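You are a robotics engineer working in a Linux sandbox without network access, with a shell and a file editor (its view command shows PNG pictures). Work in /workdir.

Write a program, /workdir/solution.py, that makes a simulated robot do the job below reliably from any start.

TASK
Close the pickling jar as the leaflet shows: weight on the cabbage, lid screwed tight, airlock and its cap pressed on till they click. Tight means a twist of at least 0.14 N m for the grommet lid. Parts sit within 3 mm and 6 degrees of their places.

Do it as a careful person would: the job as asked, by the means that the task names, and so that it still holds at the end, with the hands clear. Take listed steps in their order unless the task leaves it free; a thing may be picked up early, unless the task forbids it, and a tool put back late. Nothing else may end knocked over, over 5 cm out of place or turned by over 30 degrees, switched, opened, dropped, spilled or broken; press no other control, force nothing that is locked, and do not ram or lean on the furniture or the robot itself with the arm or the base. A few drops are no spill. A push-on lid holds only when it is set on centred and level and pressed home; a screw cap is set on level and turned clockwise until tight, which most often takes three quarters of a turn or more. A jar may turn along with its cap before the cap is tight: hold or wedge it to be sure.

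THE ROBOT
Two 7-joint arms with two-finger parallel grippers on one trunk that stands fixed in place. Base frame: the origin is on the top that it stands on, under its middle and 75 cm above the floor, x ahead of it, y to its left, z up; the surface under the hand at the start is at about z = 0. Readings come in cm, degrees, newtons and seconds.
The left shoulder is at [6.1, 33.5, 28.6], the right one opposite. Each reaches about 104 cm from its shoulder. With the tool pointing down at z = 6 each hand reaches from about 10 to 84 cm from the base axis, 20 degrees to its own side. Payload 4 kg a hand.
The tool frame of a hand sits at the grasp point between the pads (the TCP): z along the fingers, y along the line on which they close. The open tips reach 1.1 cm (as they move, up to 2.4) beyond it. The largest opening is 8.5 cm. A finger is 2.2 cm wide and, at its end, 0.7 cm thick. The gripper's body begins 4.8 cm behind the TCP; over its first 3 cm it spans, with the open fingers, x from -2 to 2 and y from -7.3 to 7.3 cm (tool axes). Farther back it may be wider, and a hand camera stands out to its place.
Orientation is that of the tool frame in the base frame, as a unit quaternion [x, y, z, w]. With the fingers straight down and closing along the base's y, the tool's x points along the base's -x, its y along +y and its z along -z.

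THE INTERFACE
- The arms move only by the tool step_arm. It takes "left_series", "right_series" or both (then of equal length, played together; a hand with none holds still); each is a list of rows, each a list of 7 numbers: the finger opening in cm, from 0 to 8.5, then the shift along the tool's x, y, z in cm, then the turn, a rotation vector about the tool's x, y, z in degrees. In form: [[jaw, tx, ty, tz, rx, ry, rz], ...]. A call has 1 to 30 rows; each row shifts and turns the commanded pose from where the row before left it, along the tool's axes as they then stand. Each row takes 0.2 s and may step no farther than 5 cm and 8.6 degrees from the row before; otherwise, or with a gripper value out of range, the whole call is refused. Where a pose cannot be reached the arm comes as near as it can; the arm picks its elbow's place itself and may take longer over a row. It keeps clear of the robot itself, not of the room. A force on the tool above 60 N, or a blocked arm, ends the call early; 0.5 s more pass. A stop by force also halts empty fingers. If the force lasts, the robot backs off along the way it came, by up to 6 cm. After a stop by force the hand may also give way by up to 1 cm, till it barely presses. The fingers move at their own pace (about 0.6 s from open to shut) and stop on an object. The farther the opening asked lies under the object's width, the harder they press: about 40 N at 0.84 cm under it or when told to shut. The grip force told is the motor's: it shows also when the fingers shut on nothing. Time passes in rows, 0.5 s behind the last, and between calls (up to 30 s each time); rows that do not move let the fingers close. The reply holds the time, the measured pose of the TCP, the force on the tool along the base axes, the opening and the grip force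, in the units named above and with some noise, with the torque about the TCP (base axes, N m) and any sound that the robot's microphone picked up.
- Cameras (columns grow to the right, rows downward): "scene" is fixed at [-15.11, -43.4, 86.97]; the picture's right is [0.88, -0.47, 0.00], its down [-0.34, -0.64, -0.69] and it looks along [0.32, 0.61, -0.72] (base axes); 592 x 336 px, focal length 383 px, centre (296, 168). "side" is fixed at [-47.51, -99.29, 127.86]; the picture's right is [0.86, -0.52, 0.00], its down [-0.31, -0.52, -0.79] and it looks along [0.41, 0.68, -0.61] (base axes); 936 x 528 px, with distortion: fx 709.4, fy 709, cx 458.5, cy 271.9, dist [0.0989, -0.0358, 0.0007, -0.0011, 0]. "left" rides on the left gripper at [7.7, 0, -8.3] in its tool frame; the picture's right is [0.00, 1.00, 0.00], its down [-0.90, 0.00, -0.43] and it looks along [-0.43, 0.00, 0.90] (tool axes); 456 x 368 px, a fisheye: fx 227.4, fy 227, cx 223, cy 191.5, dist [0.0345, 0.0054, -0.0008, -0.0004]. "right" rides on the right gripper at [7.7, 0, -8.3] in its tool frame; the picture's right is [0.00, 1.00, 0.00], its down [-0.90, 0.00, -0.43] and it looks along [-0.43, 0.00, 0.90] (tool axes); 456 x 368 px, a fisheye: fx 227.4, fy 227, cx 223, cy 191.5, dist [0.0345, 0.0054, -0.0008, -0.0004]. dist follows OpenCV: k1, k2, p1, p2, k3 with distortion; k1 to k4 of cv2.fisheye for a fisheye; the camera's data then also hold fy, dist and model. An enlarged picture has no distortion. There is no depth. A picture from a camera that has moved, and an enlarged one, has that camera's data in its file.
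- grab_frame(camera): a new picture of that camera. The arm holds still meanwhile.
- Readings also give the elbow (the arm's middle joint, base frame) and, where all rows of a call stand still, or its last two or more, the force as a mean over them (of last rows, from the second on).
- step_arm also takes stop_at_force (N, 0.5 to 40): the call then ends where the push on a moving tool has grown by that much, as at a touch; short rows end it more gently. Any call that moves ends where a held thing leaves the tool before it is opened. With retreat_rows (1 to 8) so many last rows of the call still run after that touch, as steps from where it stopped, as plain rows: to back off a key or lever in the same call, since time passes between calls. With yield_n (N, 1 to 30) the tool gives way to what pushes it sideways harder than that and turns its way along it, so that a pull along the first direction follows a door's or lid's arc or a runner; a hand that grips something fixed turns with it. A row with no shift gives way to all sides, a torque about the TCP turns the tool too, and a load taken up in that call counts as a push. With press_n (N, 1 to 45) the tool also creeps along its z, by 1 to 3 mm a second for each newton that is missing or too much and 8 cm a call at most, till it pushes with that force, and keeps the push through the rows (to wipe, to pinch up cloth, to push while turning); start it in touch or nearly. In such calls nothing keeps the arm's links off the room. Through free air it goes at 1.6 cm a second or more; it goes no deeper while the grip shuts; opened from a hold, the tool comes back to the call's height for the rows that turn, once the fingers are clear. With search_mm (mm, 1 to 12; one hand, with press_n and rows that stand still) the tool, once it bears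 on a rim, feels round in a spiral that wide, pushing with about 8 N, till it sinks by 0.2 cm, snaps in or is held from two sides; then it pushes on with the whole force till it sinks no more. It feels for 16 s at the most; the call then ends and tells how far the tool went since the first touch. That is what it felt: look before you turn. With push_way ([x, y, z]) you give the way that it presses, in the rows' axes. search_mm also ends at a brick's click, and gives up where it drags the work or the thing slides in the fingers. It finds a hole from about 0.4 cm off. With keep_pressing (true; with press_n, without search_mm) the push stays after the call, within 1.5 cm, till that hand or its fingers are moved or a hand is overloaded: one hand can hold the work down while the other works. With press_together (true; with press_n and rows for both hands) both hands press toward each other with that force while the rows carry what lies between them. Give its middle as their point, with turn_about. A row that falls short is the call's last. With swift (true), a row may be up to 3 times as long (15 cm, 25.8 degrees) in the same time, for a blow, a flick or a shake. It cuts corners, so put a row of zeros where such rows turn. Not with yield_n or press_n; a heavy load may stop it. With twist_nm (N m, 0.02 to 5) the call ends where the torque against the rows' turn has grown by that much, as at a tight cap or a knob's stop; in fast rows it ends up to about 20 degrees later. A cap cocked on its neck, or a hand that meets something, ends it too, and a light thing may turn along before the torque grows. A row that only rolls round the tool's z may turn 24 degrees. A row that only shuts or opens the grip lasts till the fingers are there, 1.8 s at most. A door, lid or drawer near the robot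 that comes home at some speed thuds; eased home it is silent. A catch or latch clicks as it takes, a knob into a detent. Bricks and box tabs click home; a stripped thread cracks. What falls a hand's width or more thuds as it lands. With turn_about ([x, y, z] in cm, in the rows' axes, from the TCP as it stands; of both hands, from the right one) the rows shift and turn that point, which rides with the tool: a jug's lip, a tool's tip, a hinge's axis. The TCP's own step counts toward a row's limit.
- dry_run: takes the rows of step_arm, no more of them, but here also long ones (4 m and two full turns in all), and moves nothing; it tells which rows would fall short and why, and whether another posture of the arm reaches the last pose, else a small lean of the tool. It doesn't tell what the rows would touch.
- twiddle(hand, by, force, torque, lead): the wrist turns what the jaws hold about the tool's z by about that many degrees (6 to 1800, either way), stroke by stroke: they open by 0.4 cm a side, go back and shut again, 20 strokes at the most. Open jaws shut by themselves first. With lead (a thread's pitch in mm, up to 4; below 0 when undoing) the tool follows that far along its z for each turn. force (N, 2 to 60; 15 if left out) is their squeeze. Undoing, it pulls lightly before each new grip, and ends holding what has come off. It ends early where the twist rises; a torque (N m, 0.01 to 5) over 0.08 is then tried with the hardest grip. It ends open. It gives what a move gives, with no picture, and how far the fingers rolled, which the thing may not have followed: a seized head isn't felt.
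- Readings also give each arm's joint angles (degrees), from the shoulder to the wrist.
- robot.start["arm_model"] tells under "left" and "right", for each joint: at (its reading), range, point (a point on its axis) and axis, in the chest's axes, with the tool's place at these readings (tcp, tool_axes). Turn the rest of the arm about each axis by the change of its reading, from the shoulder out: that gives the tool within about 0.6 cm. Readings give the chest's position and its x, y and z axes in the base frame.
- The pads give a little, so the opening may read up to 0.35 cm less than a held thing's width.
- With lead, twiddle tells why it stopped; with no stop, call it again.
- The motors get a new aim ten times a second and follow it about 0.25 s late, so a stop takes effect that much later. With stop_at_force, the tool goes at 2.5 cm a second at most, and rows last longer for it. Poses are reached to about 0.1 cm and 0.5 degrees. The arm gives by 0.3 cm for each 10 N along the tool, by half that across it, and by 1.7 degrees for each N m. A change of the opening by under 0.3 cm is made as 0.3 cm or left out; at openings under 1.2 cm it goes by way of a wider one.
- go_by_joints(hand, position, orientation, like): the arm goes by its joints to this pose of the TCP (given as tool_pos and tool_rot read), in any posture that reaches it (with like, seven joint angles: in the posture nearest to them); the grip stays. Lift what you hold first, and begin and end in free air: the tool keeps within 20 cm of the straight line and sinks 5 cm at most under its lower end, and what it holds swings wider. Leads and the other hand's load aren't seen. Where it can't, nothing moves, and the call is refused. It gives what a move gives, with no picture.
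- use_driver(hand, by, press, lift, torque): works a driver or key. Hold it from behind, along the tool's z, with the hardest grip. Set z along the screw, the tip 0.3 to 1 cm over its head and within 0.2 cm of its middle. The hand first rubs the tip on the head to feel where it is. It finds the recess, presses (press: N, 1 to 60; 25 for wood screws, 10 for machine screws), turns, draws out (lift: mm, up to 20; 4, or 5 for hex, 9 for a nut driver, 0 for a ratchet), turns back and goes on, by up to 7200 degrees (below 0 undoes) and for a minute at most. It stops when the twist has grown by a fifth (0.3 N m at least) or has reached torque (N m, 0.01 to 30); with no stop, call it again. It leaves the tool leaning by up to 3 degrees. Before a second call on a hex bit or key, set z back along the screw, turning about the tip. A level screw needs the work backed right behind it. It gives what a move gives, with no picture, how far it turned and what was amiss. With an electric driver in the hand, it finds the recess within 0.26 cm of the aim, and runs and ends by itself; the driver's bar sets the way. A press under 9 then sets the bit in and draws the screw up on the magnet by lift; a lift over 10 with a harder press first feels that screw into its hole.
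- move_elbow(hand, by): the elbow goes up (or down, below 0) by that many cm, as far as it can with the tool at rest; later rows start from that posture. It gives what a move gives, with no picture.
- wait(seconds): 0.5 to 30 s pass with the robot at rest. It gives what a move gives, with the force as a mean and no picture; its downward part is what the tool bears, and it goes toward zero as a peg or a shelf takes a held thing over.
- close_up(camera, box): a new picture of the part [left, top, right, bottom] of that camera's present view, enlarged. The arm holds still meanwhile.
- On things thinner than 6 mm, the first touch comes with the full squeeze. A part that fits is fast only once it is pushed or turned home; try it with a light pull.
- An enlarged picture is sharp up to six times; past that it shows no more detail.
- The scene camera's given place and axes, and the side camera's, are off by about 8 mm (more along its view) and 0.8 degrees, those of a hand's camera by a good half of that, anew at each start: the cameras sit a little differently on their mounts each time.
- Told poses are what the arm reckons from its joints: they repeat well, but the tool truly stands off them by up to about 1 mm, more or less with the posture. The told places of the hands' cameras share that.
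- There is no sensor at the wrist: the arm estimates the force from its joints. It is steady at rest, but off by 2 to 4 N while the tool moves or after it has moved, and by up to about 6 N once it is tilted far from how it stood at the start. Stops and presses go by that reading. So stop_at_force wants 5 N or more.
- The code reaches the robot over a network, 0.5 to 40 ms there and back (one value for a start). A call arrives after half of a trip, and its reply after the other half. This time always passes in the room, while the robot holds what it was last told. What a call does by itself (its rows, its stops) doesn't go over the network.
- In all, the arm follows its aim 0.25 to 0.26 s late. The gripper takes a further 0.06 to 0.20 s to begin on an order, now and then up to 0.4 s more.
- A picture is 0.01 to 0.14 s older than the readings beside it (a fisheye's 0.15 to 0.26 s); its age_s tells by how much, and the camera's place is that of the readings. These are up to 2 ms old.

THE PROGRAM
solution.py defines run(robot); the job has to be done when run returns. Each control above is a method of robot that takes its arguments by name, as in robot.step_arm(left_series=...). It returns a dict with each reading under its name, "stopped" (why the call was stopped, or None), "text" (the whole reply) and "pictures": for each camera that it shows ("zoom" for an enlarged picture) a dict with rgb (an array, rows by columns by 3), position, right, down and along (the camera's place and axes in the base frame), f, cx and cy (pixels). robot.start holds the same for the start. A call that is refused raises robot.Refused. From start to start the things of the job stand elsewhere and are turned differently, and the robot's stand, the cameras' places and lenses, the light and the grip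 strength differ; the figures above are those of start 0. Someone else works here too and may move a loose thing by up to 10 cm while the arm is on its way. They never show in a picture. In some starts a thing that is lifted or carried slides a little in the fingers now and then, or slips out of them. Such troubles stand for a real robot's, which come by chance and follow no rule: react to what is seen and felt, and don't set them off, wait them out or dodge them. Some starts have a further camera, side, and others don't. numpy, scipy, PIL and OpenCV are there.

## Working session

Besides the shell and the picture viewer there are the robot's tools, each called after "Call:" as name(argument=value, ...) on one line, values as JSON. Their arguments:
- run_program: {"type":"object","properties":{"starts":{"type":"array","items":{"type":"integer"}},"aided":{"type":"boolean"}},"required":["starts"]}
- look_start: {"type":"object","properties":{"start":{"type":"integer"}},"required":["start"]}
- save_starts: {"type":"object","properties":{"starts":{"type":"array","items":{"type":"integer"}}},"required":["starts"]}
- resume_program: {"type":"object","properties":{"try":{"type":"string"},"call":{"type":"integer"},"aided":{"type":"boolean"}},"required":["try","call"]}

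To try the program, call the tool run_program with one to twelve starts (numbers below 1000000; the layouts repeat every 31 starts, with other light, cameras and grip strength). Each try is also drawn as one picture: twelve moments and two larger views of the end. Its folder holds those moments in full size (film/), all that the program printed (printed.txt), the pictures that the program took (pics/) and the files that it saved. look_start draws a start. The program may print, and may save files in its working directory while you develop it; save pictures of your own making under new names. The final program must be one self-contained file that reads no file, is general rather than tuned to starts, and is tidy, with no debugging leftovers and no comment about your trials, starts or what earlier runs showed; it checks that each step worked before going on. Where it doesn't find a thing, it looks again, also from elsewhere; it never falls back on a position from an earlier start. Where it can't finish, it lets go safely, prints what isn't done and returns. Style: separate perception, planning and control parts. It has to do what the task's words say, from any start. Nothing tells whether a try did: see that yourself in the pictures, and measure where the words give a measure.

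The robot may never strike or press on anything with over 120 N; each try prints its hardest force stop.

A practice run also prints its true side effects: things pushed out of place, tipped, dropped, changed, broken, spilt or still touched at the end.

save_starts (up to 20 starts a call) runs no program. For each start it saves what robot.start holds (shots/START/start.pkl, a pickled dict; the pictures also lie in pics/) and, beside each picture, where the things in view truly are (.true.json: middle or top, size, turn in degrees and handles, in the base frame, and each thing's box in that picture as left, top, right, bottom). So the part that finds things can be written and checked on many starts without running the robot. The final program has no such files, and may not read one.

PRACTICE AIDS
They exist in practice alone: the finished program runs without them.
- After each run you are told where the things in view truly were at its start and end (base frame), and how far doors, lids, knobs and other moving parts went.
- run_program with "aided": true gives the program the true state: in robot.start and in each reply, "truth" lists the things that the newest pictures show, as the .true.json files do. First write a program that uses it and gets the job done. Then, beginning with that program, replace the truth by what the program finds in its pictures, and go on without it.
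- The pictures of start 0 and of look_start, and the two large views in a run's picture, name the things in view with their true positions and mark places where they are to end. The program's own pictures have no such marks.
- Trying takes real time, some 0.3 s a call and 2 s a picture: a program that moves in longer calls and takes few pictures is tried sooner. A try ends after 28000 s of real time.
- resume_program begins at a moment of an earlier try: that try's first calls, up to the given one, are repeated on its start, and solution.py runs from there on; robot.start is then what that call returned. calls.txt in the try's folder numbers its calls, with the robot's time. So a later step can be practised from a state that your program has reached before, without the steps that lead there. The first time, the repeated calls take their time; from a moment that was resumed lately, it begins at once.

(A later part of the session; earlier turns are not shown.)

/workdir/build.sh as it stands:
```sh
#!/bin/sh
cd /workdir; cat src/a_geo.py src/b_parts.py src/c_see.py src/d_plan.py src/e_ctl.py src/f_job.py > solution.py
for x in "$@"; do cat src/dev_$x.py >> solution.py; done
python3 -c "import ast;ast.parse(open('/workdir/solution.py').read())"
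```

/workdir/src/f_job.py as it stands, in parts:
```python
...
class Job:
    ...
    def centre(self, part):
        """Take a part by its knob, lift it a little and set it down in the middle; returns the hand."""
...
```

Call:
run_program(starts=[62,63,64,66])

```text
start 62: the program ran to its end; ended at 500 s after 313 calls; force stops 0; side effects: none; picture: runs/034_start62/film.png
truly, at the start (base frame, cm): pickling jar middle [22.0, 2.0, 7.8], turned -90.0 degrees; pickle weight middle [35.1, 20.9, 2.9], turned 92.0 degrees; float bell middle [12.7, 4.8, 3.7], turned -115.0 degrees; grommet lid middle [23.8, 18.2, 2.9], turned -10.0 degrees; airlock cup middle [12.6, 16.4, 2.8], turned -85.0 degrees; vent cap middle [22.2, -21.1, 2.1], turned 43.0 degrees; pickling leaflet middle [50.5, 3.0, 13.3], turned -90.0 degrees; pickling board middle [25.5, 3.0, 2.1], turned -90.0 degrees; nutcracker lever middle [40.8, 60.0, 19.6], turned to -95.0 degrees (shut -95.0, open 0.0); bean jug middle [47.0, -27.1, 4.3], turned -90.0 degrees; masa ball middle [50.1, 29.9, 3.3]; masa ball middle [59.1, 28.9, 3.3]
truly, at the end (base frame, cm): pickling jar middle [22.2, 2.1, 7.8], turned -93.0 degrees; pickle weight middle [22.1, 2.2, 12.1], turned 53.0 degrees; float bell middle [22.2, 2.2, 20.7], turned -135.0 degrees; grommet lid middle [22.2, 2.1, 15.1], turned 177.0 degrees; airlock cup middle [22.2, 2.1, 18.7], turned -60.0 degrees; vent cap middle [22.2, 2.1, 23.3], turned 110.0 degrees; cherry stoner plunger middle [27.0, 79.0, 18.7], slid to -0.0 (shut 0.0, open 3.4); pickling board middle [25.5, 3.0, 2.1], turned -90.0 degrees; nutcracker lever middle [40.8, 60.0, 19.6], turned to -95.0 degrees (shut -95.0, open 0.0); pickling leaflet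 middle [50.5, 3.0, 13.3], turned -90.0 degrees
truly, parts that move: nutcracker lever turns from -95 (shut) to 0 (open) degrees: -95 at the start, -95 to -95 on the way, -95 at the end; cherry stoner plunger slides from 0 (shut) to 34 (open) mm: -0 at the start, -0 to -0 on the way, -0 at the end
Trouble: the weight is no longer in the fingers
The jar is closed.

start 63: the program ran to its end; ended at 697 s after 401 calls; force stops 0; side effects: none; picture: runs/034_start63/film.png
truly, at the start (base frame, cm): pickling jar middle [26.7, -32.1, 7.8], turned -89.0 degrees; pickle weight middle [30.1, -45.1, 2.9], turned -103.0 degrees; float bell middle [22.6, -51.1, 3.7], turned 92.0 degrees; grommet lid middle [29.8, -19.1, 2.9], turned -131.0 degrees; airlock cup middle [19.2, -18.3, 2.8], turned -179.0 degrees; vent cap middle [29.0, -54.1, 2.1], turned -34.0 degrees; masa ball middle [55.1, -5.1, 3.3]; nutcracker lever middle [45.8, 25.0, 19.6], turned to -95.0 degrees (shut -95.0, open 0.0); masa ball middle [64.1, -6.1, 3.3]; pastry dough middle [62.0, 9.0, 3.3]; pastry board middle [62.0, 5.0, 0.8], turned 180.0 degrees; pickling leaflet middle [55.7, -32.5, 13.3], turned -89.0 degrees; bean jug middle [52.0, -62.1, 4.3], turned -90.0 degrees; butter churn crank middle [77.0, 28.1, 23.7], turned to -0.0 degrees (shut 0.0, open 360.0); rolling pin middle [79.0, 6.0, 2.8], turned -90.0 degrees; scrap cup middle [60.0, 24.5, 3.0], turned 180.0 degrees
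truly, at the end (base frame, cm): pickling jar middle [26.9, -32.0, 7.8], turned -94.0 degrees; pickle weight middle [26.9, -32.1, 12.1], turned -89.0 degrees; float bell middle [27.0, -32.2, 20.7], turned -155.0 degrees; grommet lid middle [26.9, -32.0, 15.1], turned 54.0 degrees; airlock cup middle [26.9, -32.0, 18.7], turned -100.0 degrees; vent cap middle [26.9, -32.0, 23.3], turned 7.0 degrees; pickling board middle [30.2, -31.0, 2.1], turned -89.0 degrees; cherry stoner plunger middle [32.0, 44.0, 18.7], slid to -0.0 (shut 0.0, open 3.4); pickling leaflet middle [55.7, -32.5, 13.3], turned -89.0 degrees
truly, parts that move: nutcracker lever turns from -95 (shut) to 0 (open) degrees: -95 at the start, -95 to -95 on the way, -95 at the end; butter churn crank turns from 0 (shut) to 360 (open) degrees: -0 at the start, -0 to -0 on the way, -0 at the end; cherry stoner plunger slides from 0 (shut) to 34 (open) mm: -0 at the start, -0 to -0 on the way, -0 at the end
Trouble: the airlock cup is not quite where it was seen
The jar is closed.

start 64: the program ran to its end; ended at 457 s after 291 calls; force stops 0; side effects: none; picture: runs/034_start64/film.png
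truly, at the start (base frame, cm): pickling jar middle [22.0, -3.0, 7.8], turned -90.0 degrees; pickle weight middle [28.4, -17.9, 2.9], turned -162.0 degrees; float bell middle [12.7, 3.4, 3.7], turned 96.0 degrees; grommet lid middle [33.2, 18.2, 2.9], turned -130.0 degrees; airlock cup middle [21.5, 12.7, 2.8], turned -103.0 degrees; vent cap middle [12.3, -11.1, 2.1], turned -81.0 degrees; pickling leaflet middle [50.5, -2.0, 13.3], turned -90.0 degrees; bean jug middle [47.0, -32.1, 4.3], turned -90.0 degrees; pickling board middle [25.5, -2.0, 2.1], turned -90.0 degrees; masa ball middle [50.1, 24.9, 3.3]; nutcracker lever middle [40.8, 55.0, 19.6], turned to -95.0 degrees (shut -95.0, open 0.0); masa ball middle [59.1, 23.9, 3.3]
truly, at the end (base frame, cm): pickling jar middle [21.9, -2.8, 7.8], turned -92.0 degrees; pickle weight middle [21.9, -2.8, 12.1], turned -165.0 degrees; float bell middle [22.0, -2.8, 20.7], turned 100.0 degrees; grommet lid middle [21.9, -2.8, 15.1], turned 38.0 degrees; airlock cup middle [21.9, -2.8, 18.7], turned -59.0 degrees; vent cap middle [21.9, -2.8, 23.3], turned -60.0 degrees; cherry stoner plunger middle [27.0, 74.0, 18.7], slid to -0.0 (shut 0.0, open 3.4); pickling board middle [25.5, -2.0, 2.1], turned -90.0 degrees; nutcracker lever middle [40.8, 55.0, 19.6], turned to -95.0 degrees (shut -95.0, open 0.0); pickling leaflet middle [50.5, -2.0, 13.3], turned -90.0 degrees
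truly, parts that move: nutcracker lever turns from -95 (shut) to 0 (open) degrees: -95 at the start, -95 to -95 on the way, -95 at the end; cherry stoner plunger slides from 0 (shut) to 34 (open) mm: -0 at the start, -0 to -0 on the way, -0 at the end
The jar is closed.

start 66: the program ran to its end; ended at 558 s after 339 calls; force stops 0; side effects: none; picture: runs/034_start66/film.png
truly, at the start (base frame, cm): pickling jar middle [22.0, -38.0, 7.8], turned -90.0 degrees; pickle weight middle [28.4, -50.0, 2.9], turned 71.0 degrees; float bell middle [29.1, -59.3, 3.7], turned -58.0 degrees; grommet lid middle [28.8, -21.3, 2.9], turned 103.0 degrees; airlock cup middle [20.1, -15.7, 2.8], turned 86.0 degrees; vent cap middle [13.1, -46.8, 2.1], turned -11.0 degrees; nutcracker lever middle [40.8, 20.0, 19.6], turned to -95.0 degrees (shut -95.0, open 0.0); pickling leaflet middle [52.0, -37.3, 13.3], turned -91.0 degrees; bean jug middle [47.0, -67.1, 4.3], turned -90.0 degrees; masa ball middle [50.1, -10.1, 3.3]; pickling board middle [25.5, -37.0, 2.1], turned -90.0 degrees; pastry dough middle [57.0, 4.0, 3.3]; masa ball middle [59.1, -11.1, 3.3]; pastry board middle [57.0, 0.0, 0.8], turned 180.0 degrees; butter churn crank middle [72.0, 23.1, 23.7], turned to -0.0 degrees (shut 0.0, open 360.0); scrap cup middle [55.0, 19.5, 3.0], turned 180.0 degrees
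truly, at the end (base frame, cm): pickling jar middle [22.2, -38.0, 7.8], turned -94.0 degrees; pickle weight middle [22.2, -38.0, 12.1], turned 108.0 degrees; float bell middle [22.2, -38.1, 20.7], turned -6.0 degrees; grommet lid middle [22.2, -38.0, 15.1], turned -161.0 degrees; airlock cup middle [22.2, -38.0, 18.7], turned -100.0 degrees; vent cap middle [22.2, -38.0, 23.3], turned 0.0 degrees; pickling board middle [25.5, -37.0, 2.1], turned -90.0 degrees; pickling leaflet middle [52.0, -37.3, 13.3], turned -91.0 degrees; cherry stoner plunger middle [27.0, 39.0, 18.7], slid to -0.0 (shut 0.0, open 3.4)
truly, parts that move: nutcracker lever turns from -95 (shut) to 0 (open) degrees: -95 at the start, -95 to -95 on the way, -95 at the end; butter churn crank turns from 0 (shut) to 360 (open) degrees: -0 at the start, -0 to -0 on the way, -0 at the end; cherry stoner plunger slides from 0 (shut) to 34 (open) mm: -0 at the start, -0 to -0 on the way, -0 at the end
Trouble: the fingers did not close on the weight
Trouble: the weight is not quite where it was seen
The jar is closed.
```

```bash
cd /workdir
grep -l "no longer" runs/*/log.txt; for f in $(grep -l "no longer" runs/*/log.txt); do echo $f; grep -B5 -A0 "no longer" $f | cut -c1-150; done; grep -h "TRUTH MOVED" runs/*/log.txt | cut -c1-130; awk '{print $1,$2,$4}' runs/034_start62/calls.txt | sed -n '55,85p' | tr '\n' ';'
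```

```text
runs/020_start8/log.txt
runs/023_start44/log.txt
runs/023_start45/log.txt
runs/023_start8/log.txt
runs/020_start8/log.txt
 422.0  611 #268    fit see float bell q1.00 s0.82 [28.39 13.04  1.1 ] t0.1 err [-0.11 -0.06 -0.  ] tilt 0.1/0 r [87, 33, 2, 100, 19, 47, -98]
 427.0  615 #270     step 13 {'stop_at_force': 6.0} [27.92, 13.03, 7.44] F [-0.6, -0.5, 3.4] T 0.18 w 2.23 
 428.1  616 #271   grip right float bell 0.75 [27.92 13.03  7.46]
 432.5  623 #275    fit held float bell q1.00 s0.87 [28.46 13.03 33.42] t1.0 err [-0.    0.   -0.08] tilt 1.0/0 r [73, 23, -1, 62, 15, 90, -73]
 435.3  627 #276      go_by_joints ['heard: thud', 'stopped (right hand): the held thing left the tool; the commanded pose is now the measured']
 435.3  627 #276 TROUBLE the float bell is no longer in the fingers
runs/023_start44/log.txt
 554.1  591 #296     move err [ 0.   -0.06 -0.14]
 555.1  593 #298    fit see lid q1.00 s0.80 [22.16 -2.76 13.34] t0.4 err [-0.03  0.05  0.04] true tilt 0 offjar [0. 0.] l [65, 14, -2, 95, 0, 71, -112
 556.7  595 #300   REFUSED go_by_joints it found no way there; nothing moved
 556.7  595 #300     swing with load False
 566.2  605 #301      go_by_joints ['heard: thud', 'stopped (left hand): the held thing left the tool; the commanded pose is now the measured ']
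 566.2  605 #301 TROUBLE the float bell is no longer in the fingers
runs/023_start45/log.txt
 474.6  530 #282     swing with load False
 474.6  530 #282   enter failed [23.16  0.35 29.95]
 474.6  530 #282 TROUBLE the arm cannot bring the float bell to the jar
 474.6  530 #282   viewpoint lid 0.0s None
 477.1  533 #283      go_by_joints ['heard: thud', 'stopped (right hand): the held thing left the tool; the commanded pose is now the measured']
 477.1  533 #283 TROUBLE the float bell is no longer in the fingers
runs/023_start8/log.txt
  86.9   86 #58  pickups weight deliveries 1s [('right', 1.8, 5, 0, 3.1), ('right', 1.8, 5, 0, 3.2), ('right', 1.8, -5, 0, 3.4)]
  98.7   94 #64    fit see weight q1.00 s0.86 [ 27.84 -23.92   1.1 ] t0.0 err [-0.06 -0.02 -0.  ] true tilt 0 r [21, 13, 1, 134, -3, 37, 162]
 103.5   98 #67     step 12 {'stop_at_force': 6.0} [27.98, -23.91, 5.44] F [-0.4, -0.9, 0.2] T -0.04 w 3.77 
 104.6   99 #68   grip right weight 1.8 [ 27.98 -23.9    5.43]
 105.9  101 #69     step 5 {} [28.0, -23.89, 10.94] F [-1.9, -1.8, -1.7] T 0.0 w 0.75 ['stopped in row 5 (right hand): the held thing left the tool; t
 105.9  101 #69 TROUBLE the weight is no longer in the fingers
55 87.9 close_up;56 88.6 close_up;57 89.2 close_up;58 89.9 close_up;59 90.4 close_up;60 90.9 close_up;61 98.9 go_by_joints;62 99.0 dry_run;63 100.9 step_arm;64 101.9 wait;65 102.0 close_up;66 104.0 step_arm;67 105.6 step_arm;68 106.4 step_arm;69 108.8 go_by_joints;70 108.8 dry_run;71 111.2 step_arm;72 112.2 wait;73 112.2 close_up;74 113.6 step_arm;75 114.3 step_arm;76 117.5 step_arm;77 118.8 step_arm;78 120.0 step_arm;79 122.2 step_arm;80 123.1 step_arm;81 130.4 go_by_joints;82 131.5 wait;83 131.5 grab_frame;84 131.6 close_up;85 131.7 close_up;
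```

View /workdir/runs/034_start62/film.png

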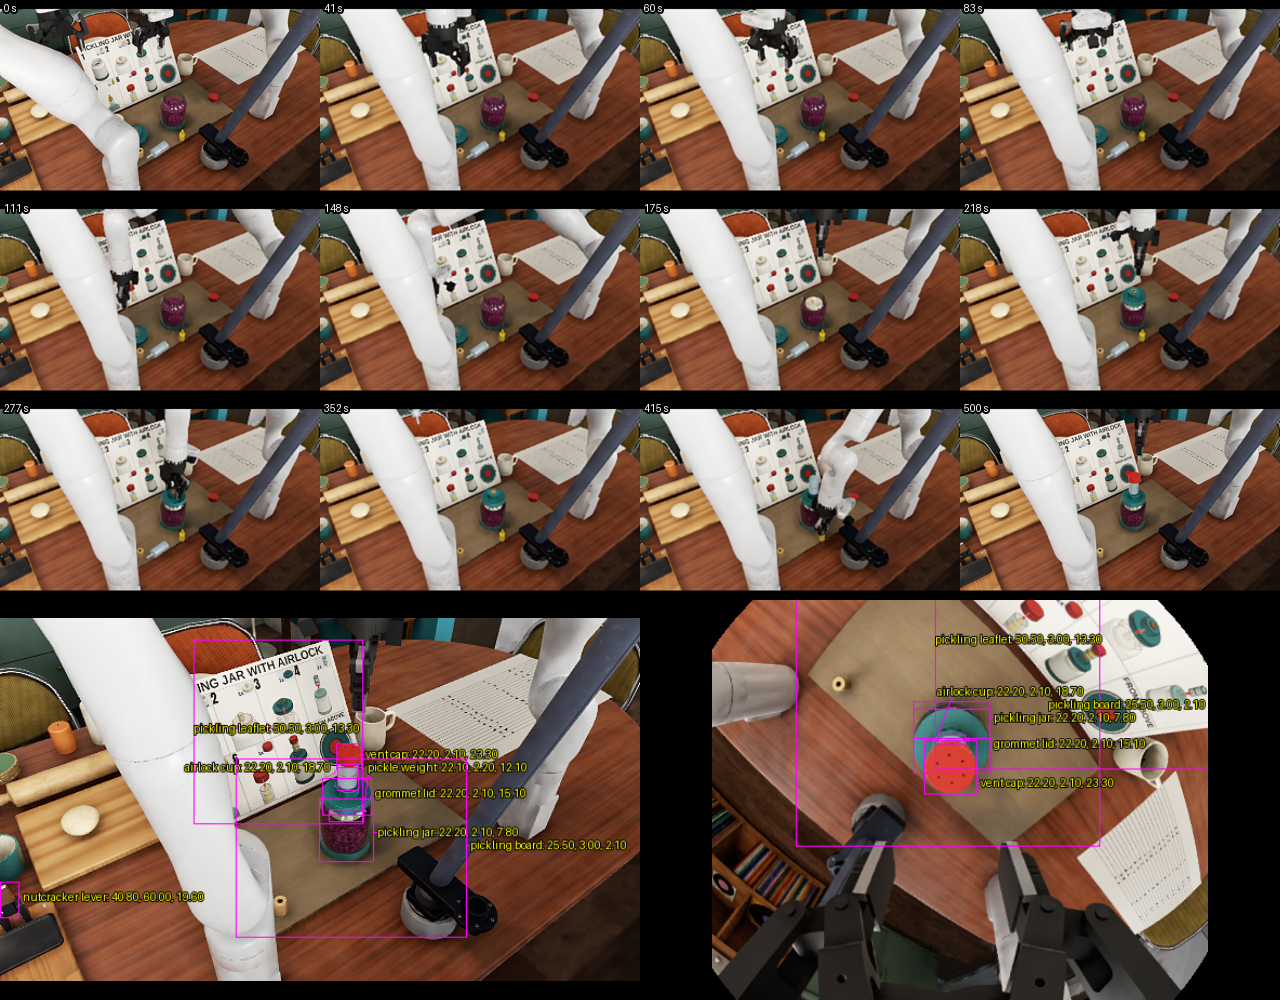

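```bash
cd /workdir && ls && wc -l src/*.py && cat build.sh && cat lg.sh
```

```text
build.sh
cal.pkl
cam.py
dview.py
e1.py
e2.py
e3.py
ed.py
grid.py
kin.py
lg.sh
lib.py
mont.py
ov.py
pics
places.pkl
runs
shots
showlog.py
solution.py
solution_dev020.py
src
src_020
src_023
src_033
st0.py
start0
t1.py
t10.py
t11.py
t12.py
t13.py
t14.py
t15.py
t16.py
t17.py
t2.py
t3.py
t4.py
t5.py
t6.py
t7.py
t8.py
t9.py
truth.py
v
xbase.py
   130 src/a_geo.py
   170 src/b_parts.py
   443 src/c_see.py
   449 src/d_plan.py
    37 src/dev_data.py
    73 src/dev_log.py
    19 src/dev_res.py
    26 src/dev_x1.py
    16 src/dev_x2.py
    15 src/dev_x3.py
   187 src/e_ctl.py
   520 src/f_job.py
  2085 total
#!/bin/sh
cd /workdir; cat src/a_geo.py src/b_parts.py src/c_see.py src/d_plan.py src/e_ctl.py src/f_job.py > solution.py
for x in "$@"; do cat src/dev_$x.py >> solution.py; done
python3 -c "import ast;ast.parse(open('/workdir/solution.py').read())"
#!/bin/sh
# lg.sh RUN FROM TO : compact log
awk -v a=${2:-0} -v b=${3:-99999} '{n=substr($3,2)+0; if(n>=a && n<=b) print}' /workdir/runs/$1/log.txt | sed -e "s/stopped in row \([0-9]*\) ([a-z]* hand): the \([a-z]*\).*/stop \1 \2/" -e "s/'stop_at_force'/saf/" -e 's/  */ /g' | cut -c1-${4:-170}
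```

```bash
cd /workdir && cat src/f_job.py
```

```text
# ======================================================================================
# The job
# ======================================================================================

ATTEMPTS = 12
AWKWARD = 8.5           # from this cost on, a part is first moved into the open
CALIBRATION_VIEWS = ((-135, 0, 20), (-45, -20, 34), (45, 0, 20), (135, 15, 30), (90, -35, 20), (0, -15, 24), (-90, 10, 26))
LID_PRESS = 20          # keeps the jar from turning along with its lid
OFF_CENTRE = (0.18, 0.22, 0.25)     # how far a loose part may lie beside the middle, at each look
TIGHT = 0.3             # the twist that counts as tight, with room for the error of the reading


class Job:
    """The leaflet's steps, each of them checked and tried again where it fails."""

    def __init__(self, robot):
        self.robot = robot
        self.bench = Bench()
        self.places = self.bench.places
        self.planner = Planner(self.bench)
        self.right, self.left = (Hand(robot, side, self.planner) for side in ("right", "left"))
        self.hands = {hand.arm: hand for hand in (self.right, self.left)}
        self.arms = [(self.right.arm, 0.0), (self.left.arm, 1.5)]
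        self.seated = set()     # parts that stand in their places on the jar
        self.clicked = set()

    # ---- looking ----

    def claim(self, hand):
        """Give a hand the room over the bench."""
        (self.left if hand is self.right else self.right).park()

    def hover(self, hand, x, y):
        """An overview from high above a spot."""
        self.claim(hand)
        hand.rise(TRAVEL_HEIGHT + 4)
        if not (hand.go_high((x, y, 42)) or hand.go_home() and hand.go_high((x, y, 42))):
            raise Trouble("the hand cannot get above the bench")
        return hand.eye.overview()

    def find_board(self):
        found = []
        for y in (-17, -45, 10, -31, -3):
            view = self.hover(self.right, 29, y)
            found.append((*find_board(view), view))
            if found[-1][0] > 0.85:
                break
        score, self.bench.board, view = max(found, key=lambda entry: entry[0])
        if score < 0.55:
            raise Trouble("the board is not to be seen")
        return view

    def forget(self, part):
        self.places.pop(part, None)
        self.seated.discard(part)
        self.clicked.discard(part)

    def note(self, part, fit):
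        """Take a measurement in, and judge by it whether the part is seated."""
        if part is not JAR and JAR in self.places and part.sits(fit.place, self.places[JAR]):
            self.seated.add(part)
        else:
            self.forget(part)
        self.places[part] = fit.place

    def survey(self, parts, on_jar=False):
        """Look for parts from one spot after the other, until all of them are found."""
        for part in parts:
            self.forget(part)
        for across, along in ((3, 0), (3, 20), (3, -20), (-3, 32), (-3, -32), (12, 10), (12, -10), (-9, 12), (-9, -12)):
            x, y, _ = self.bench.board.outer((across, along, 0))
            view = self.hover(self.right, x, min(y, 12))
            for part in parts:
                fits = [] if part in self.places else [self.right.eye.search(view, part)]
                if fits and on_jar and JAR in self.places:
                    fits.append(self.right.eye.on_jar(part, self.places[JAR].raised(part.seat)))
                fits = [fit for fit in fits if fit and fit.shows(part)]
                if fits:
                    self.note(part, max(fits, key=lambda fit: fit.quality))
            if all(part in self.places for part in parts):
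                return
        raise Trouble("not to be seen: " + ", ".join(part.name for part in parts if part not in self.places))

    def approach(self, hand, part, choices, distance=22.0):
        """Bring the camera to where it sees a part well; False if there is no such place."""
        route = self.planner.viewpoint(hand.arm, part, choices, hand.width, hand.load, distance)
        return route is not None and hand.enter(route)

    def inspect(self, hand, part):
        """Look at a part from any handy side."""
        self.claim(hand)
        choices = [(abs(tilt) / 15, tool_axes(azimuth, tilt)) for azimuth in range(0, 360, 45) for tilt in (0, -20, 20)]
        if not (self.approach(hand, part, choices) or self.approach(hand, part, choices[1::2], 32.0)):
            raise Trouble(f"there is no view of the {part.name}")

    def sight(self, hand, part):
        """Measure a part anew from where the hand is; if it is gone, look round for it."""
        old = self.places[part]
        if part is LID and part in self.seated:
            return self.sight_lid(hand)
        if old.foot[2] > self.places[JAR].at(WEIGHT.seat / 2)[2]:
            fit = hand.eye.on_jar(part, old)
        else:
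            fit = hand.eye.resting(part, part.middle(old), 1.5)
            fit = fit if fit.shows(part) else hand.eye.search(hand.eye.overview(), part)
        if not (fit and fit.shows(part)):
            self.forget(part)
            raise Trouble(f"the {part.name} is not where it was")
        self.note(part, fit)
        if part is JAR:
            self.shift_jar(fit.place.foot)

    def sight_lid(self, hand):
        """Measure where the jar stands by the lid on it."""
        fit = hand.eye.near(LID, self.places[LID], 0.05)
        if not fit.shows(LID):
            fit = hand.eye.near(LID, self.places[LID], 0.05, reach=11.0)
        if not fit.shows(LID):
            raise Trouble("the lid on the jar is not to be seen")
        self.shift_jar(fit.place.foot)

    def confirm_jar(self, hand):
        """See, past a load that hangs over it, that the jar is still there."""
        expected = self.places[self.landmark]
        fit = hand.eye.near(self.landmark, expected, 0.05, reach=0.5)
        if fit.view and (fit.quality < 0.4 or norm(fit.place.foot - expected.foot) > 0.5):
            raise Trouble("the jar is not where it was seen")
        if fit.sure and self.landmark is LID:
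            self.shift_jar(fit.place.foot)

    @property
    def landmark(self):
        """The part that shows best where the jar stands."""
        return LID if LID in self.seated else JAR

    def shift_jar(self, spot):
        for part in (JAR, *self.seated):
            self.places[part] = Place(np.array([*spot[:2], self.places[part].foot[2]]), UP)

    def sight_load(self, hand):
        """Measure the part in the fingers; returns how far it has shifted."""
        load, fit = hand.load, hand.eye.held()
        if not fit.sure:
            return 0.0
        hand.load = replace(load, place=fit.place.seen_from(hand.pose))
        return norm(hand.load.place.foot - load.place.foot)

    def calibrate(self, hand):
        """Learn how a hand's camera sits, from views of the lid from several sides."""
        mount, sightings, misses = hand.eye.mount, [], np.ones(1)
        place = self.places[LID]
        height, slack = LID.middle(place)[2], 0.2
        if place.tilt < 3 and LID not in self.seated:
            height, slack = self.bench.floor(place.foot) + LID.height / 2, 0.02
        facing = np.degrees(np.arctan2(*(hand.arm.shoulder - place.foot)[1::-1]))
        for azimuth, tilt, distance in CALIBRATION_VIEWS:
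            choices = [(abs(a) / 40 + abs(b) / 15, tool_axes(facing + azimuth + a, tilt + b))
                       for a in (0, 30, -30, 60, -60) for b in (0, 15, -15)]
            if self.approach(hand, LID, choices, distance):
                fit = hand.eye.near(LID, place, 3, 0.7 if place.tilt < 3 else 5)
                if not fit.shows(LID):
                    break
                sightings.append((fit.view.told, fit.view.camera.inner(LID.middle(fit.place))))
                if len(sightings) >= 5:
                    misses = mount.calibrate(sightings, height, slack)
                    if misses.max() < 0.12:
                        break
        mount.known = misses.max() < 0.4
        if not mount.known:
            mount.error = np.zeros(6)
            self.sight(hand, LID)
            raise Trouble(f"the views of the {hand.side} camera do not agree")

    def ready(self, hand):
        self.claim(hand)
        if not hand.eye.mount.known:
            self.calibrate(hand)

    def prepare(self):
        """Find the board and the parts, and measure them with a camera whose seat is known."""
        view = self.find_board()
        self.survey(PARTS)
        self.ready(self.right)
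        self.bench.board = find_board(view)[1]
        self.survey(PARTS)
        self.inspect(self.right, JAR)
        self.sight(self.right, JAR)

    # ---- taking and bringing ----

    def come_by(self, route, part):
        """Go to the first pose of a route, with a last look at a part on the way; False if the arm cannot."""
        hand, old = self.hands[route.arm], self.places[part]
        choices = [(0, route.poses[0].axes)]
        viewing = self.planner.viewpoint(hand.arm, part, choices, hand.width, hand.load, 19.0, route.poses)
        on_the_way = viewing is not None and hand.enter(viewing)
        if not on_the_way:
            self.inspect(hand, part)
        self.sight(hand, part)
        new = self.places[part]
        shift = norm(part.middle(new) - part.middle(old))
        if shift > (0.8 if part is self.landmark else 0.3) or angle(new.axis, old.axis) > 4:
            raise Trouble(f"the {part.name} is not quite where it was seen")
        if part is JAR and shift < 0.3:     # the earlier view, from above, was the sharper one
            self.shift_jar(old.foot)
        if on_the_way:
            hand.move(*viewing.poses[1:3])
        return on_the_way or hand.enter(route)

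    def reached(self, ways):
        """Come near a part with the fingers open, by one way after the other that the arm can follow.

        Gives the hand, the grasp and the pose at which to close the fingers.
        """
        for grasp, route in ways:
            hand, part = self.hands[route.arm], grasp.part
            self.ready(hand)
            hand.rise()
            hand.set_jaw(grasp.opening)
            old = self.places[part]
            if self.come_by(route, self.landmark if part in self.seated else part):
                new, middle = self.places[part], part.middle(old)
                start, pose = (pose.turned(align(old.axis, new.axis), middle).shifted(part.middle(new) - middle)
                               for pose in route.poses[:2])
                hand.move(start)
                hand.way_out = start
                yield hand, grasp, pose

    def take(self, ways):
        """Pick a part up; returns the hand, or None if the arms can follow none of the ways."""
        for hand, grasp, pose in self.reached(ways):
            if hand.feel(pose, 0.5):
                raise Trouble(f"the fingers met something on the way to the {grasp.part.name}")
            hand.grip(grasp)
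            del self.places[grasp.part]
            hand.back_out()
            return hand
        return None

    def put_down(self, hand):
        """Set the held part on a free spot of the board."""
        part = hand.load.part
        route = next((route for route in self.planner.set_downs(hand.arm, hand.load, 3) if hand.enter(route)), None)
        if route is None:
            raise Trouble(f"there is no room to put the {part.name} down")
        hand.way_out = route.poses[0]
        hand.feel(route.poses[1].shifted(-0.3 * UP), 0.15)
        self.places[part] = hand.load_place
        hand.release(1.5)
        self.inspect(hand, part)
        self.sight(hand, part)

    def rake(self, part):
        """Draw a part out of a tight corner with a fingertip."""
        for opening, route in self.planner.rakes(self.arms, part):
            hand = self.hands[route.arm]
            self.ready(hand)
            hand.rise()
            hand.set_jaw(opening)
            if self.come_by(route, part):
                hand.way_out, start, end, _ = route.poses
                if not hand.feel(start, 0.5):
                    hand.feel(end, 0.4)
                    shift = hand.pose.origin - start.origin
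                    hand.way_out = hand.way_out.shifted(shift)
                    self.places[part] = Place(self.places[part].foot + shift, self.places[part].axis)
                hand.back_out()
                return True
        return False

    def fetch(self, part):
        """The hand that holds a part so that it can be brought to the jar."""
        for hand in self.hands.values():
            if hand.load and hand.load.part is part and hand.tries < 2 and self.planner.deliveries(hand.arm, hand.load):
                return hand
            if hand.load:
                self.put_down(hand)
        for count in range(4):
            direct = self.planner.to_the_jar(self.arms, part)
            if count == 0 and direct and direct[0][1].cost > AWKWARD:
                hand = self.take(self.planner.into_the_open(self.arms, part))
                if hand:
                    self.put_down(hand)
                    continue
            hand = self.take(direct)
            if hand and self.sight_load(hand) < 0.7:
                return hand
            hand = hand or self.take(self.planner.into_the_open(self.arms, part))
            if hand:
                self.put_down(hand)
                continue
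            raked = self.rake(part)
            self.inspect(self.right, part)
            self.sight(self.right, part)
            if not raked:
                break
        raise Trouble(f"the {part.name} is out of the fingers' reach")

    def bring(self, hand):
        """Carry the held part over the jar and line it up; returns the tool's pose at the end of its way down."""
        part = hand.load.part
        hand.tries += 1
        for route in self.planner.deliveries(hand.arm, hand.load, 3):
            hover, end = (hand.load.place.carried_by(pose).foot[2] - self.places[JAR].foot[2] for pose in route.poses)
            if not self.come_by(route, self.landmark):
                continue
            for _ in range(3):
                hand.move(hand.load.pose_near(self.places[JAR].raised(hover), route.poses[0]))
                shift = self.sight_load(hand)
                if shift > 1.0:
                    raise Trouble(f"the {part.name} has slid in the fingers")
                if shift < 0.3:
                    break
            self.confirm_jar(hand)
            hand.way_out = hand.load.pose_near(self.places[JAR].raised(hover), route.poses[0])
            hand.move(hand.way_out.shifted(-1.5 * UP))
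            return hand.way_out.shifted((end - hover) * UP)
        raise Trouble(f"the arm cannot bring the {part.name} to the jar")

    def standing_off(self, hand):
        """How far the held part is above its seat."""
        return hand.load_place.foot[2] - self.places[JAR].at(hand.load.part.seat)[2]

    def let_go(self, hand, above=0.0, clearance=1.0):
        part = hand.load.part
        self.seated.add(part)
        self.places[part] = self.places[JAR].raised(part.seat + above)
        hand.release(clearance)
        hand.back_out()

    def set_on(self, part, highest):
        """Lower a part until it bears on the jar no higher than this above its seat; returns the hand."""
        hand = self.fetch(part)
        pose = self.bring(hand)
        hand.clicked = False
        met = hand.feel(pose.shifted(-0.7 * UP), 0.15)
        if self.standing_off(hand) > highest:
            hand.press(10, hand.still(3), search_mm=3)
        if not met or self.standing_off(hand) > highest:
            raise Trouble(f"the {part.name} did not come to sit in its place")
        return hand

    def check(self, hand, part):
        """See that a part sits where it should; if it does not, it counts as loose again."""
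        self.inspect(hand, part)
        if part is not LID:
            self.sight(hand, self.landmark)
        fit = hand.eye.on_jar(part, self.places[part])
        if fit.shows(part):
            self.note(part, fit)
        else:
            self.forget(part)
        if part not in self.seated:
            raise Trouble(f"the {part.name} does not sit in its place")
        if part is LID:
            self.shift_jar(fit.place.foot)

    # ---- the steps ----

    def off_centre(self, part):
        return (part.middle(self.places[part]) - self.places[JAR].foot) * [1, 1, 0]

    def centre(self, part):
        """Take a part by its knob, lift it a little and set it down in the middle; returns the hand."""
        offset = self.off_centre(part)
        self.shift_jar(self.places[JAR].foot)
        for hand, grasp, pose in self.reached(self.planner.regrips(self.arms, part, offset)):
            along = unit(np.cross(pose.axes[:, 1], UP))
            half = along * (offset @ along) / 2     # across that line, the closing fingers centre it
            hand.move(hand.way_out.shifted(half))
            if part is BELL:    # the fingers come down on the cup's rim, and close until they fit into it
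                hand.feel(pose.shifted(half - 0.3 * UP), 0.15)
                pose = pose.shifted((hand.pose.origin[2] - 0.35 - pose.origin[2]) * UP)
                hand.set_jaw(grasp.span + 0.5)
            hand.feel(pose.shifted(half), 0.2)
            hand.grip(grasp)
            for shift in (0.3 * UP + half, 0.3 * UP - half, 0.05 * UP - half):
                hand.feel(pose.shifted(shift), 0.2)
            self.let_go(hand, clearance=0.6)
            return hand
        raise Trouble(f"no hand can reach the {part.name} in its place")

    def lay_in(self, part):
        """Lower a part to its seat, or as near as the fingers can go, let it go and see that it lies in the middle."""
        hand = self.right
        if part not in self.seated:
            hand = self.fetch(part)
            pose = self.bring(hand)
            if hand.feel(pose, 0.3) and hand.pose.origin[2] > pose.origin[2] + 0.6:
                raise Trouble(f"the {part.name} caught on the way in")
            self.let_go(hand)
        for allowed in OFF_CENTRE:
            self.check(hand, part)
            if norm(self.off_centre(part)) < allowed:
                return
            hand = self.centre(part)
        raise Trouble(f"the {part.name} does not stay in the middle")

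    def stroke(self, hand, grasp, start):
        """One clockwise turn of the lid; returns the twist that the lid bore at its end."""
        lid = self.places[LID]
        if hand.feel(start, 0.3):
            raise Trouble("the fingers met something on the way to the lid")
        hand.way_out = None
        hand.grip(grasp)
        hand.press(LID_PRESS, hand.still(5))
        if not hand.twist(lid.foot, grasp.sweep - 6, LID_PRESS, twist_nm=0.45):
            hand.twist(lid.foot, 6, LID_PRESS)
        held = hand.reading("torque")[2]
        turned = angle(hand.pose.axes[:, 1], start.axes[:, 1])
        self.places[LID] = lid.raised(max(-THREAD_PITCH * turned / 360, self.places[JAR].at(LID.seat)[2] - lid.foot[2]))
        hand.release(grasp.opening - grasp.hold.width)
        twist = held - hand.reading("torque")[2]
        if twist < TIGHT:
            start = start.shifted(0.5 * UP)
            hand.move(*(start.turned(turn(-left * UP), lid.foot) for left in np.linspace(turned, 0, 1 + int(np.ceil(turned / 8)))))
        return twist

    def tighten_lid(self):
        for hand, grasp, pose in self.reached(self.planner.from_above(self.arms, LID, LID.holds[0], (150, 90, 45))):
            for _ in range(0, 1000, grasp.sweep):
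                if self.stroke(hand, grasp, grasp.load().pose_near(self.places[LID], pose)) >= TIGHT:
                    hand.move(hand.pose.shifted(3.5 * UP))
                    self.places[LID] = self.places[JAR].raised(LID.seat)
                    return self.check(hand, LID)
            raise Trouble("the lid does not get tight")
        raise Trouble("no hand can turn the lid")

    def screw_on(self):
        hand = self.right
        if LID not in self.seated:
            hand = self.set_on(LID, THREAD_RISE + 0.3)
            self.let_go(hand, THREAD_RISE)
        self.check(hand, LID)
        self.tighten_lid()

    def press_until_click(self, hand, forces):
        height = hand.pose.origin[2]
        for force in forces:
            if not hand.clicked and hand.pose.origin[2] > height - 0.6:
                hand.press(force, hand.still(6))
        return hand.clicked

    def press_home(self, part):
        """Press on a part from above with the fingertips, which bear more than a grip does."""
        for hand, _, pose in self.reached(self.planner.from_above(self.arms, part, part.crown)):
            hand.clicked = False
            if hand.feel(pose.shifted(-0.8 * UP), 0.2) and self.press_until_click(hand, (20, 30, 38, 45, 45)):
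                self.clicked.add(part)
                return self.check(hand, part)
            break
        raise Trouble(f"the {part.name} does not click")

    def click_on(self, part):
        """Set a part on and press it home, harder and harder until it clicks."""
        hand = self.right
        if part not in self.seated:
            hand = self.set_on(part, 0.5)
            if self.press_until_click(hand, (12, 18, 24)):
                self.clicked.add(part)
            self.let_go(hand)
        self.check(hand, part)
        if part not in self.clicked:
            self.press_home(part)

    def withdraw(self):
        """Take the hands up and away from the jar."""
        for hand in self.hands.values():
            if hand.load and hand.load.part in self.seated:
                hand.release(1.0)
            if not hand.parked:
                hand.rise()

    def recover(self):
        """Get the hands clear, and look for what has gone missing."""
        self.withdraw()
        held = [hand.load.part for hand in self.hands.values() if hand.load]
        missing = [part for part in PARTS if part not in self.places and part not in held]
        if missing and self.right.eye.mount.known:
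            self.survey(missing, on_jar=True)

    def attempt(self, step, recover):
        """Try a step until it works, in other ways as the failures add up; False if it never does."""
        for count in range(ATTEMPTS):
            self.planner.variety = max(0, count - 1) * 1.5
            try:
                if count:
                    recover()
                step()
                return True
            except (Trouble, self.robot.Refused) as trouble:
                print(f"Trouble: {trouble}")
        return False

    def leave(self):
        """Put down what is still held, and take the hands away."""
        self.withdraw()
        for hand in self.hands.values():
            if hand.load:
                self.put_down(hand)
                hand.rise()

    def do(self):
        steps = [("find the parts", self.prepare),
                 ("put the weight on the cabbage", partial(self.lay_in, WEIGHT)),
                 ("screw the lid on tight", self.screw_on),
                 ("press the airlock cup on", partial(self.click_on, CUP)),
                 ("put the float bell in", partial(self.lay_in, BELL)),
                 ("press the vent cap on", partial(self.click_on, CAP))]
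        try:
            while steps and self.attempt(steps[0][1], self.recover):
                steps.pop(0)
        finally:
            self.attempt(self.leave, self.withdraw)
            print("Not done: " + "; ".join(name for name, _ in steps) if steps else "The jar is closed.")


def run(robot):
    Job(robot).do()
```

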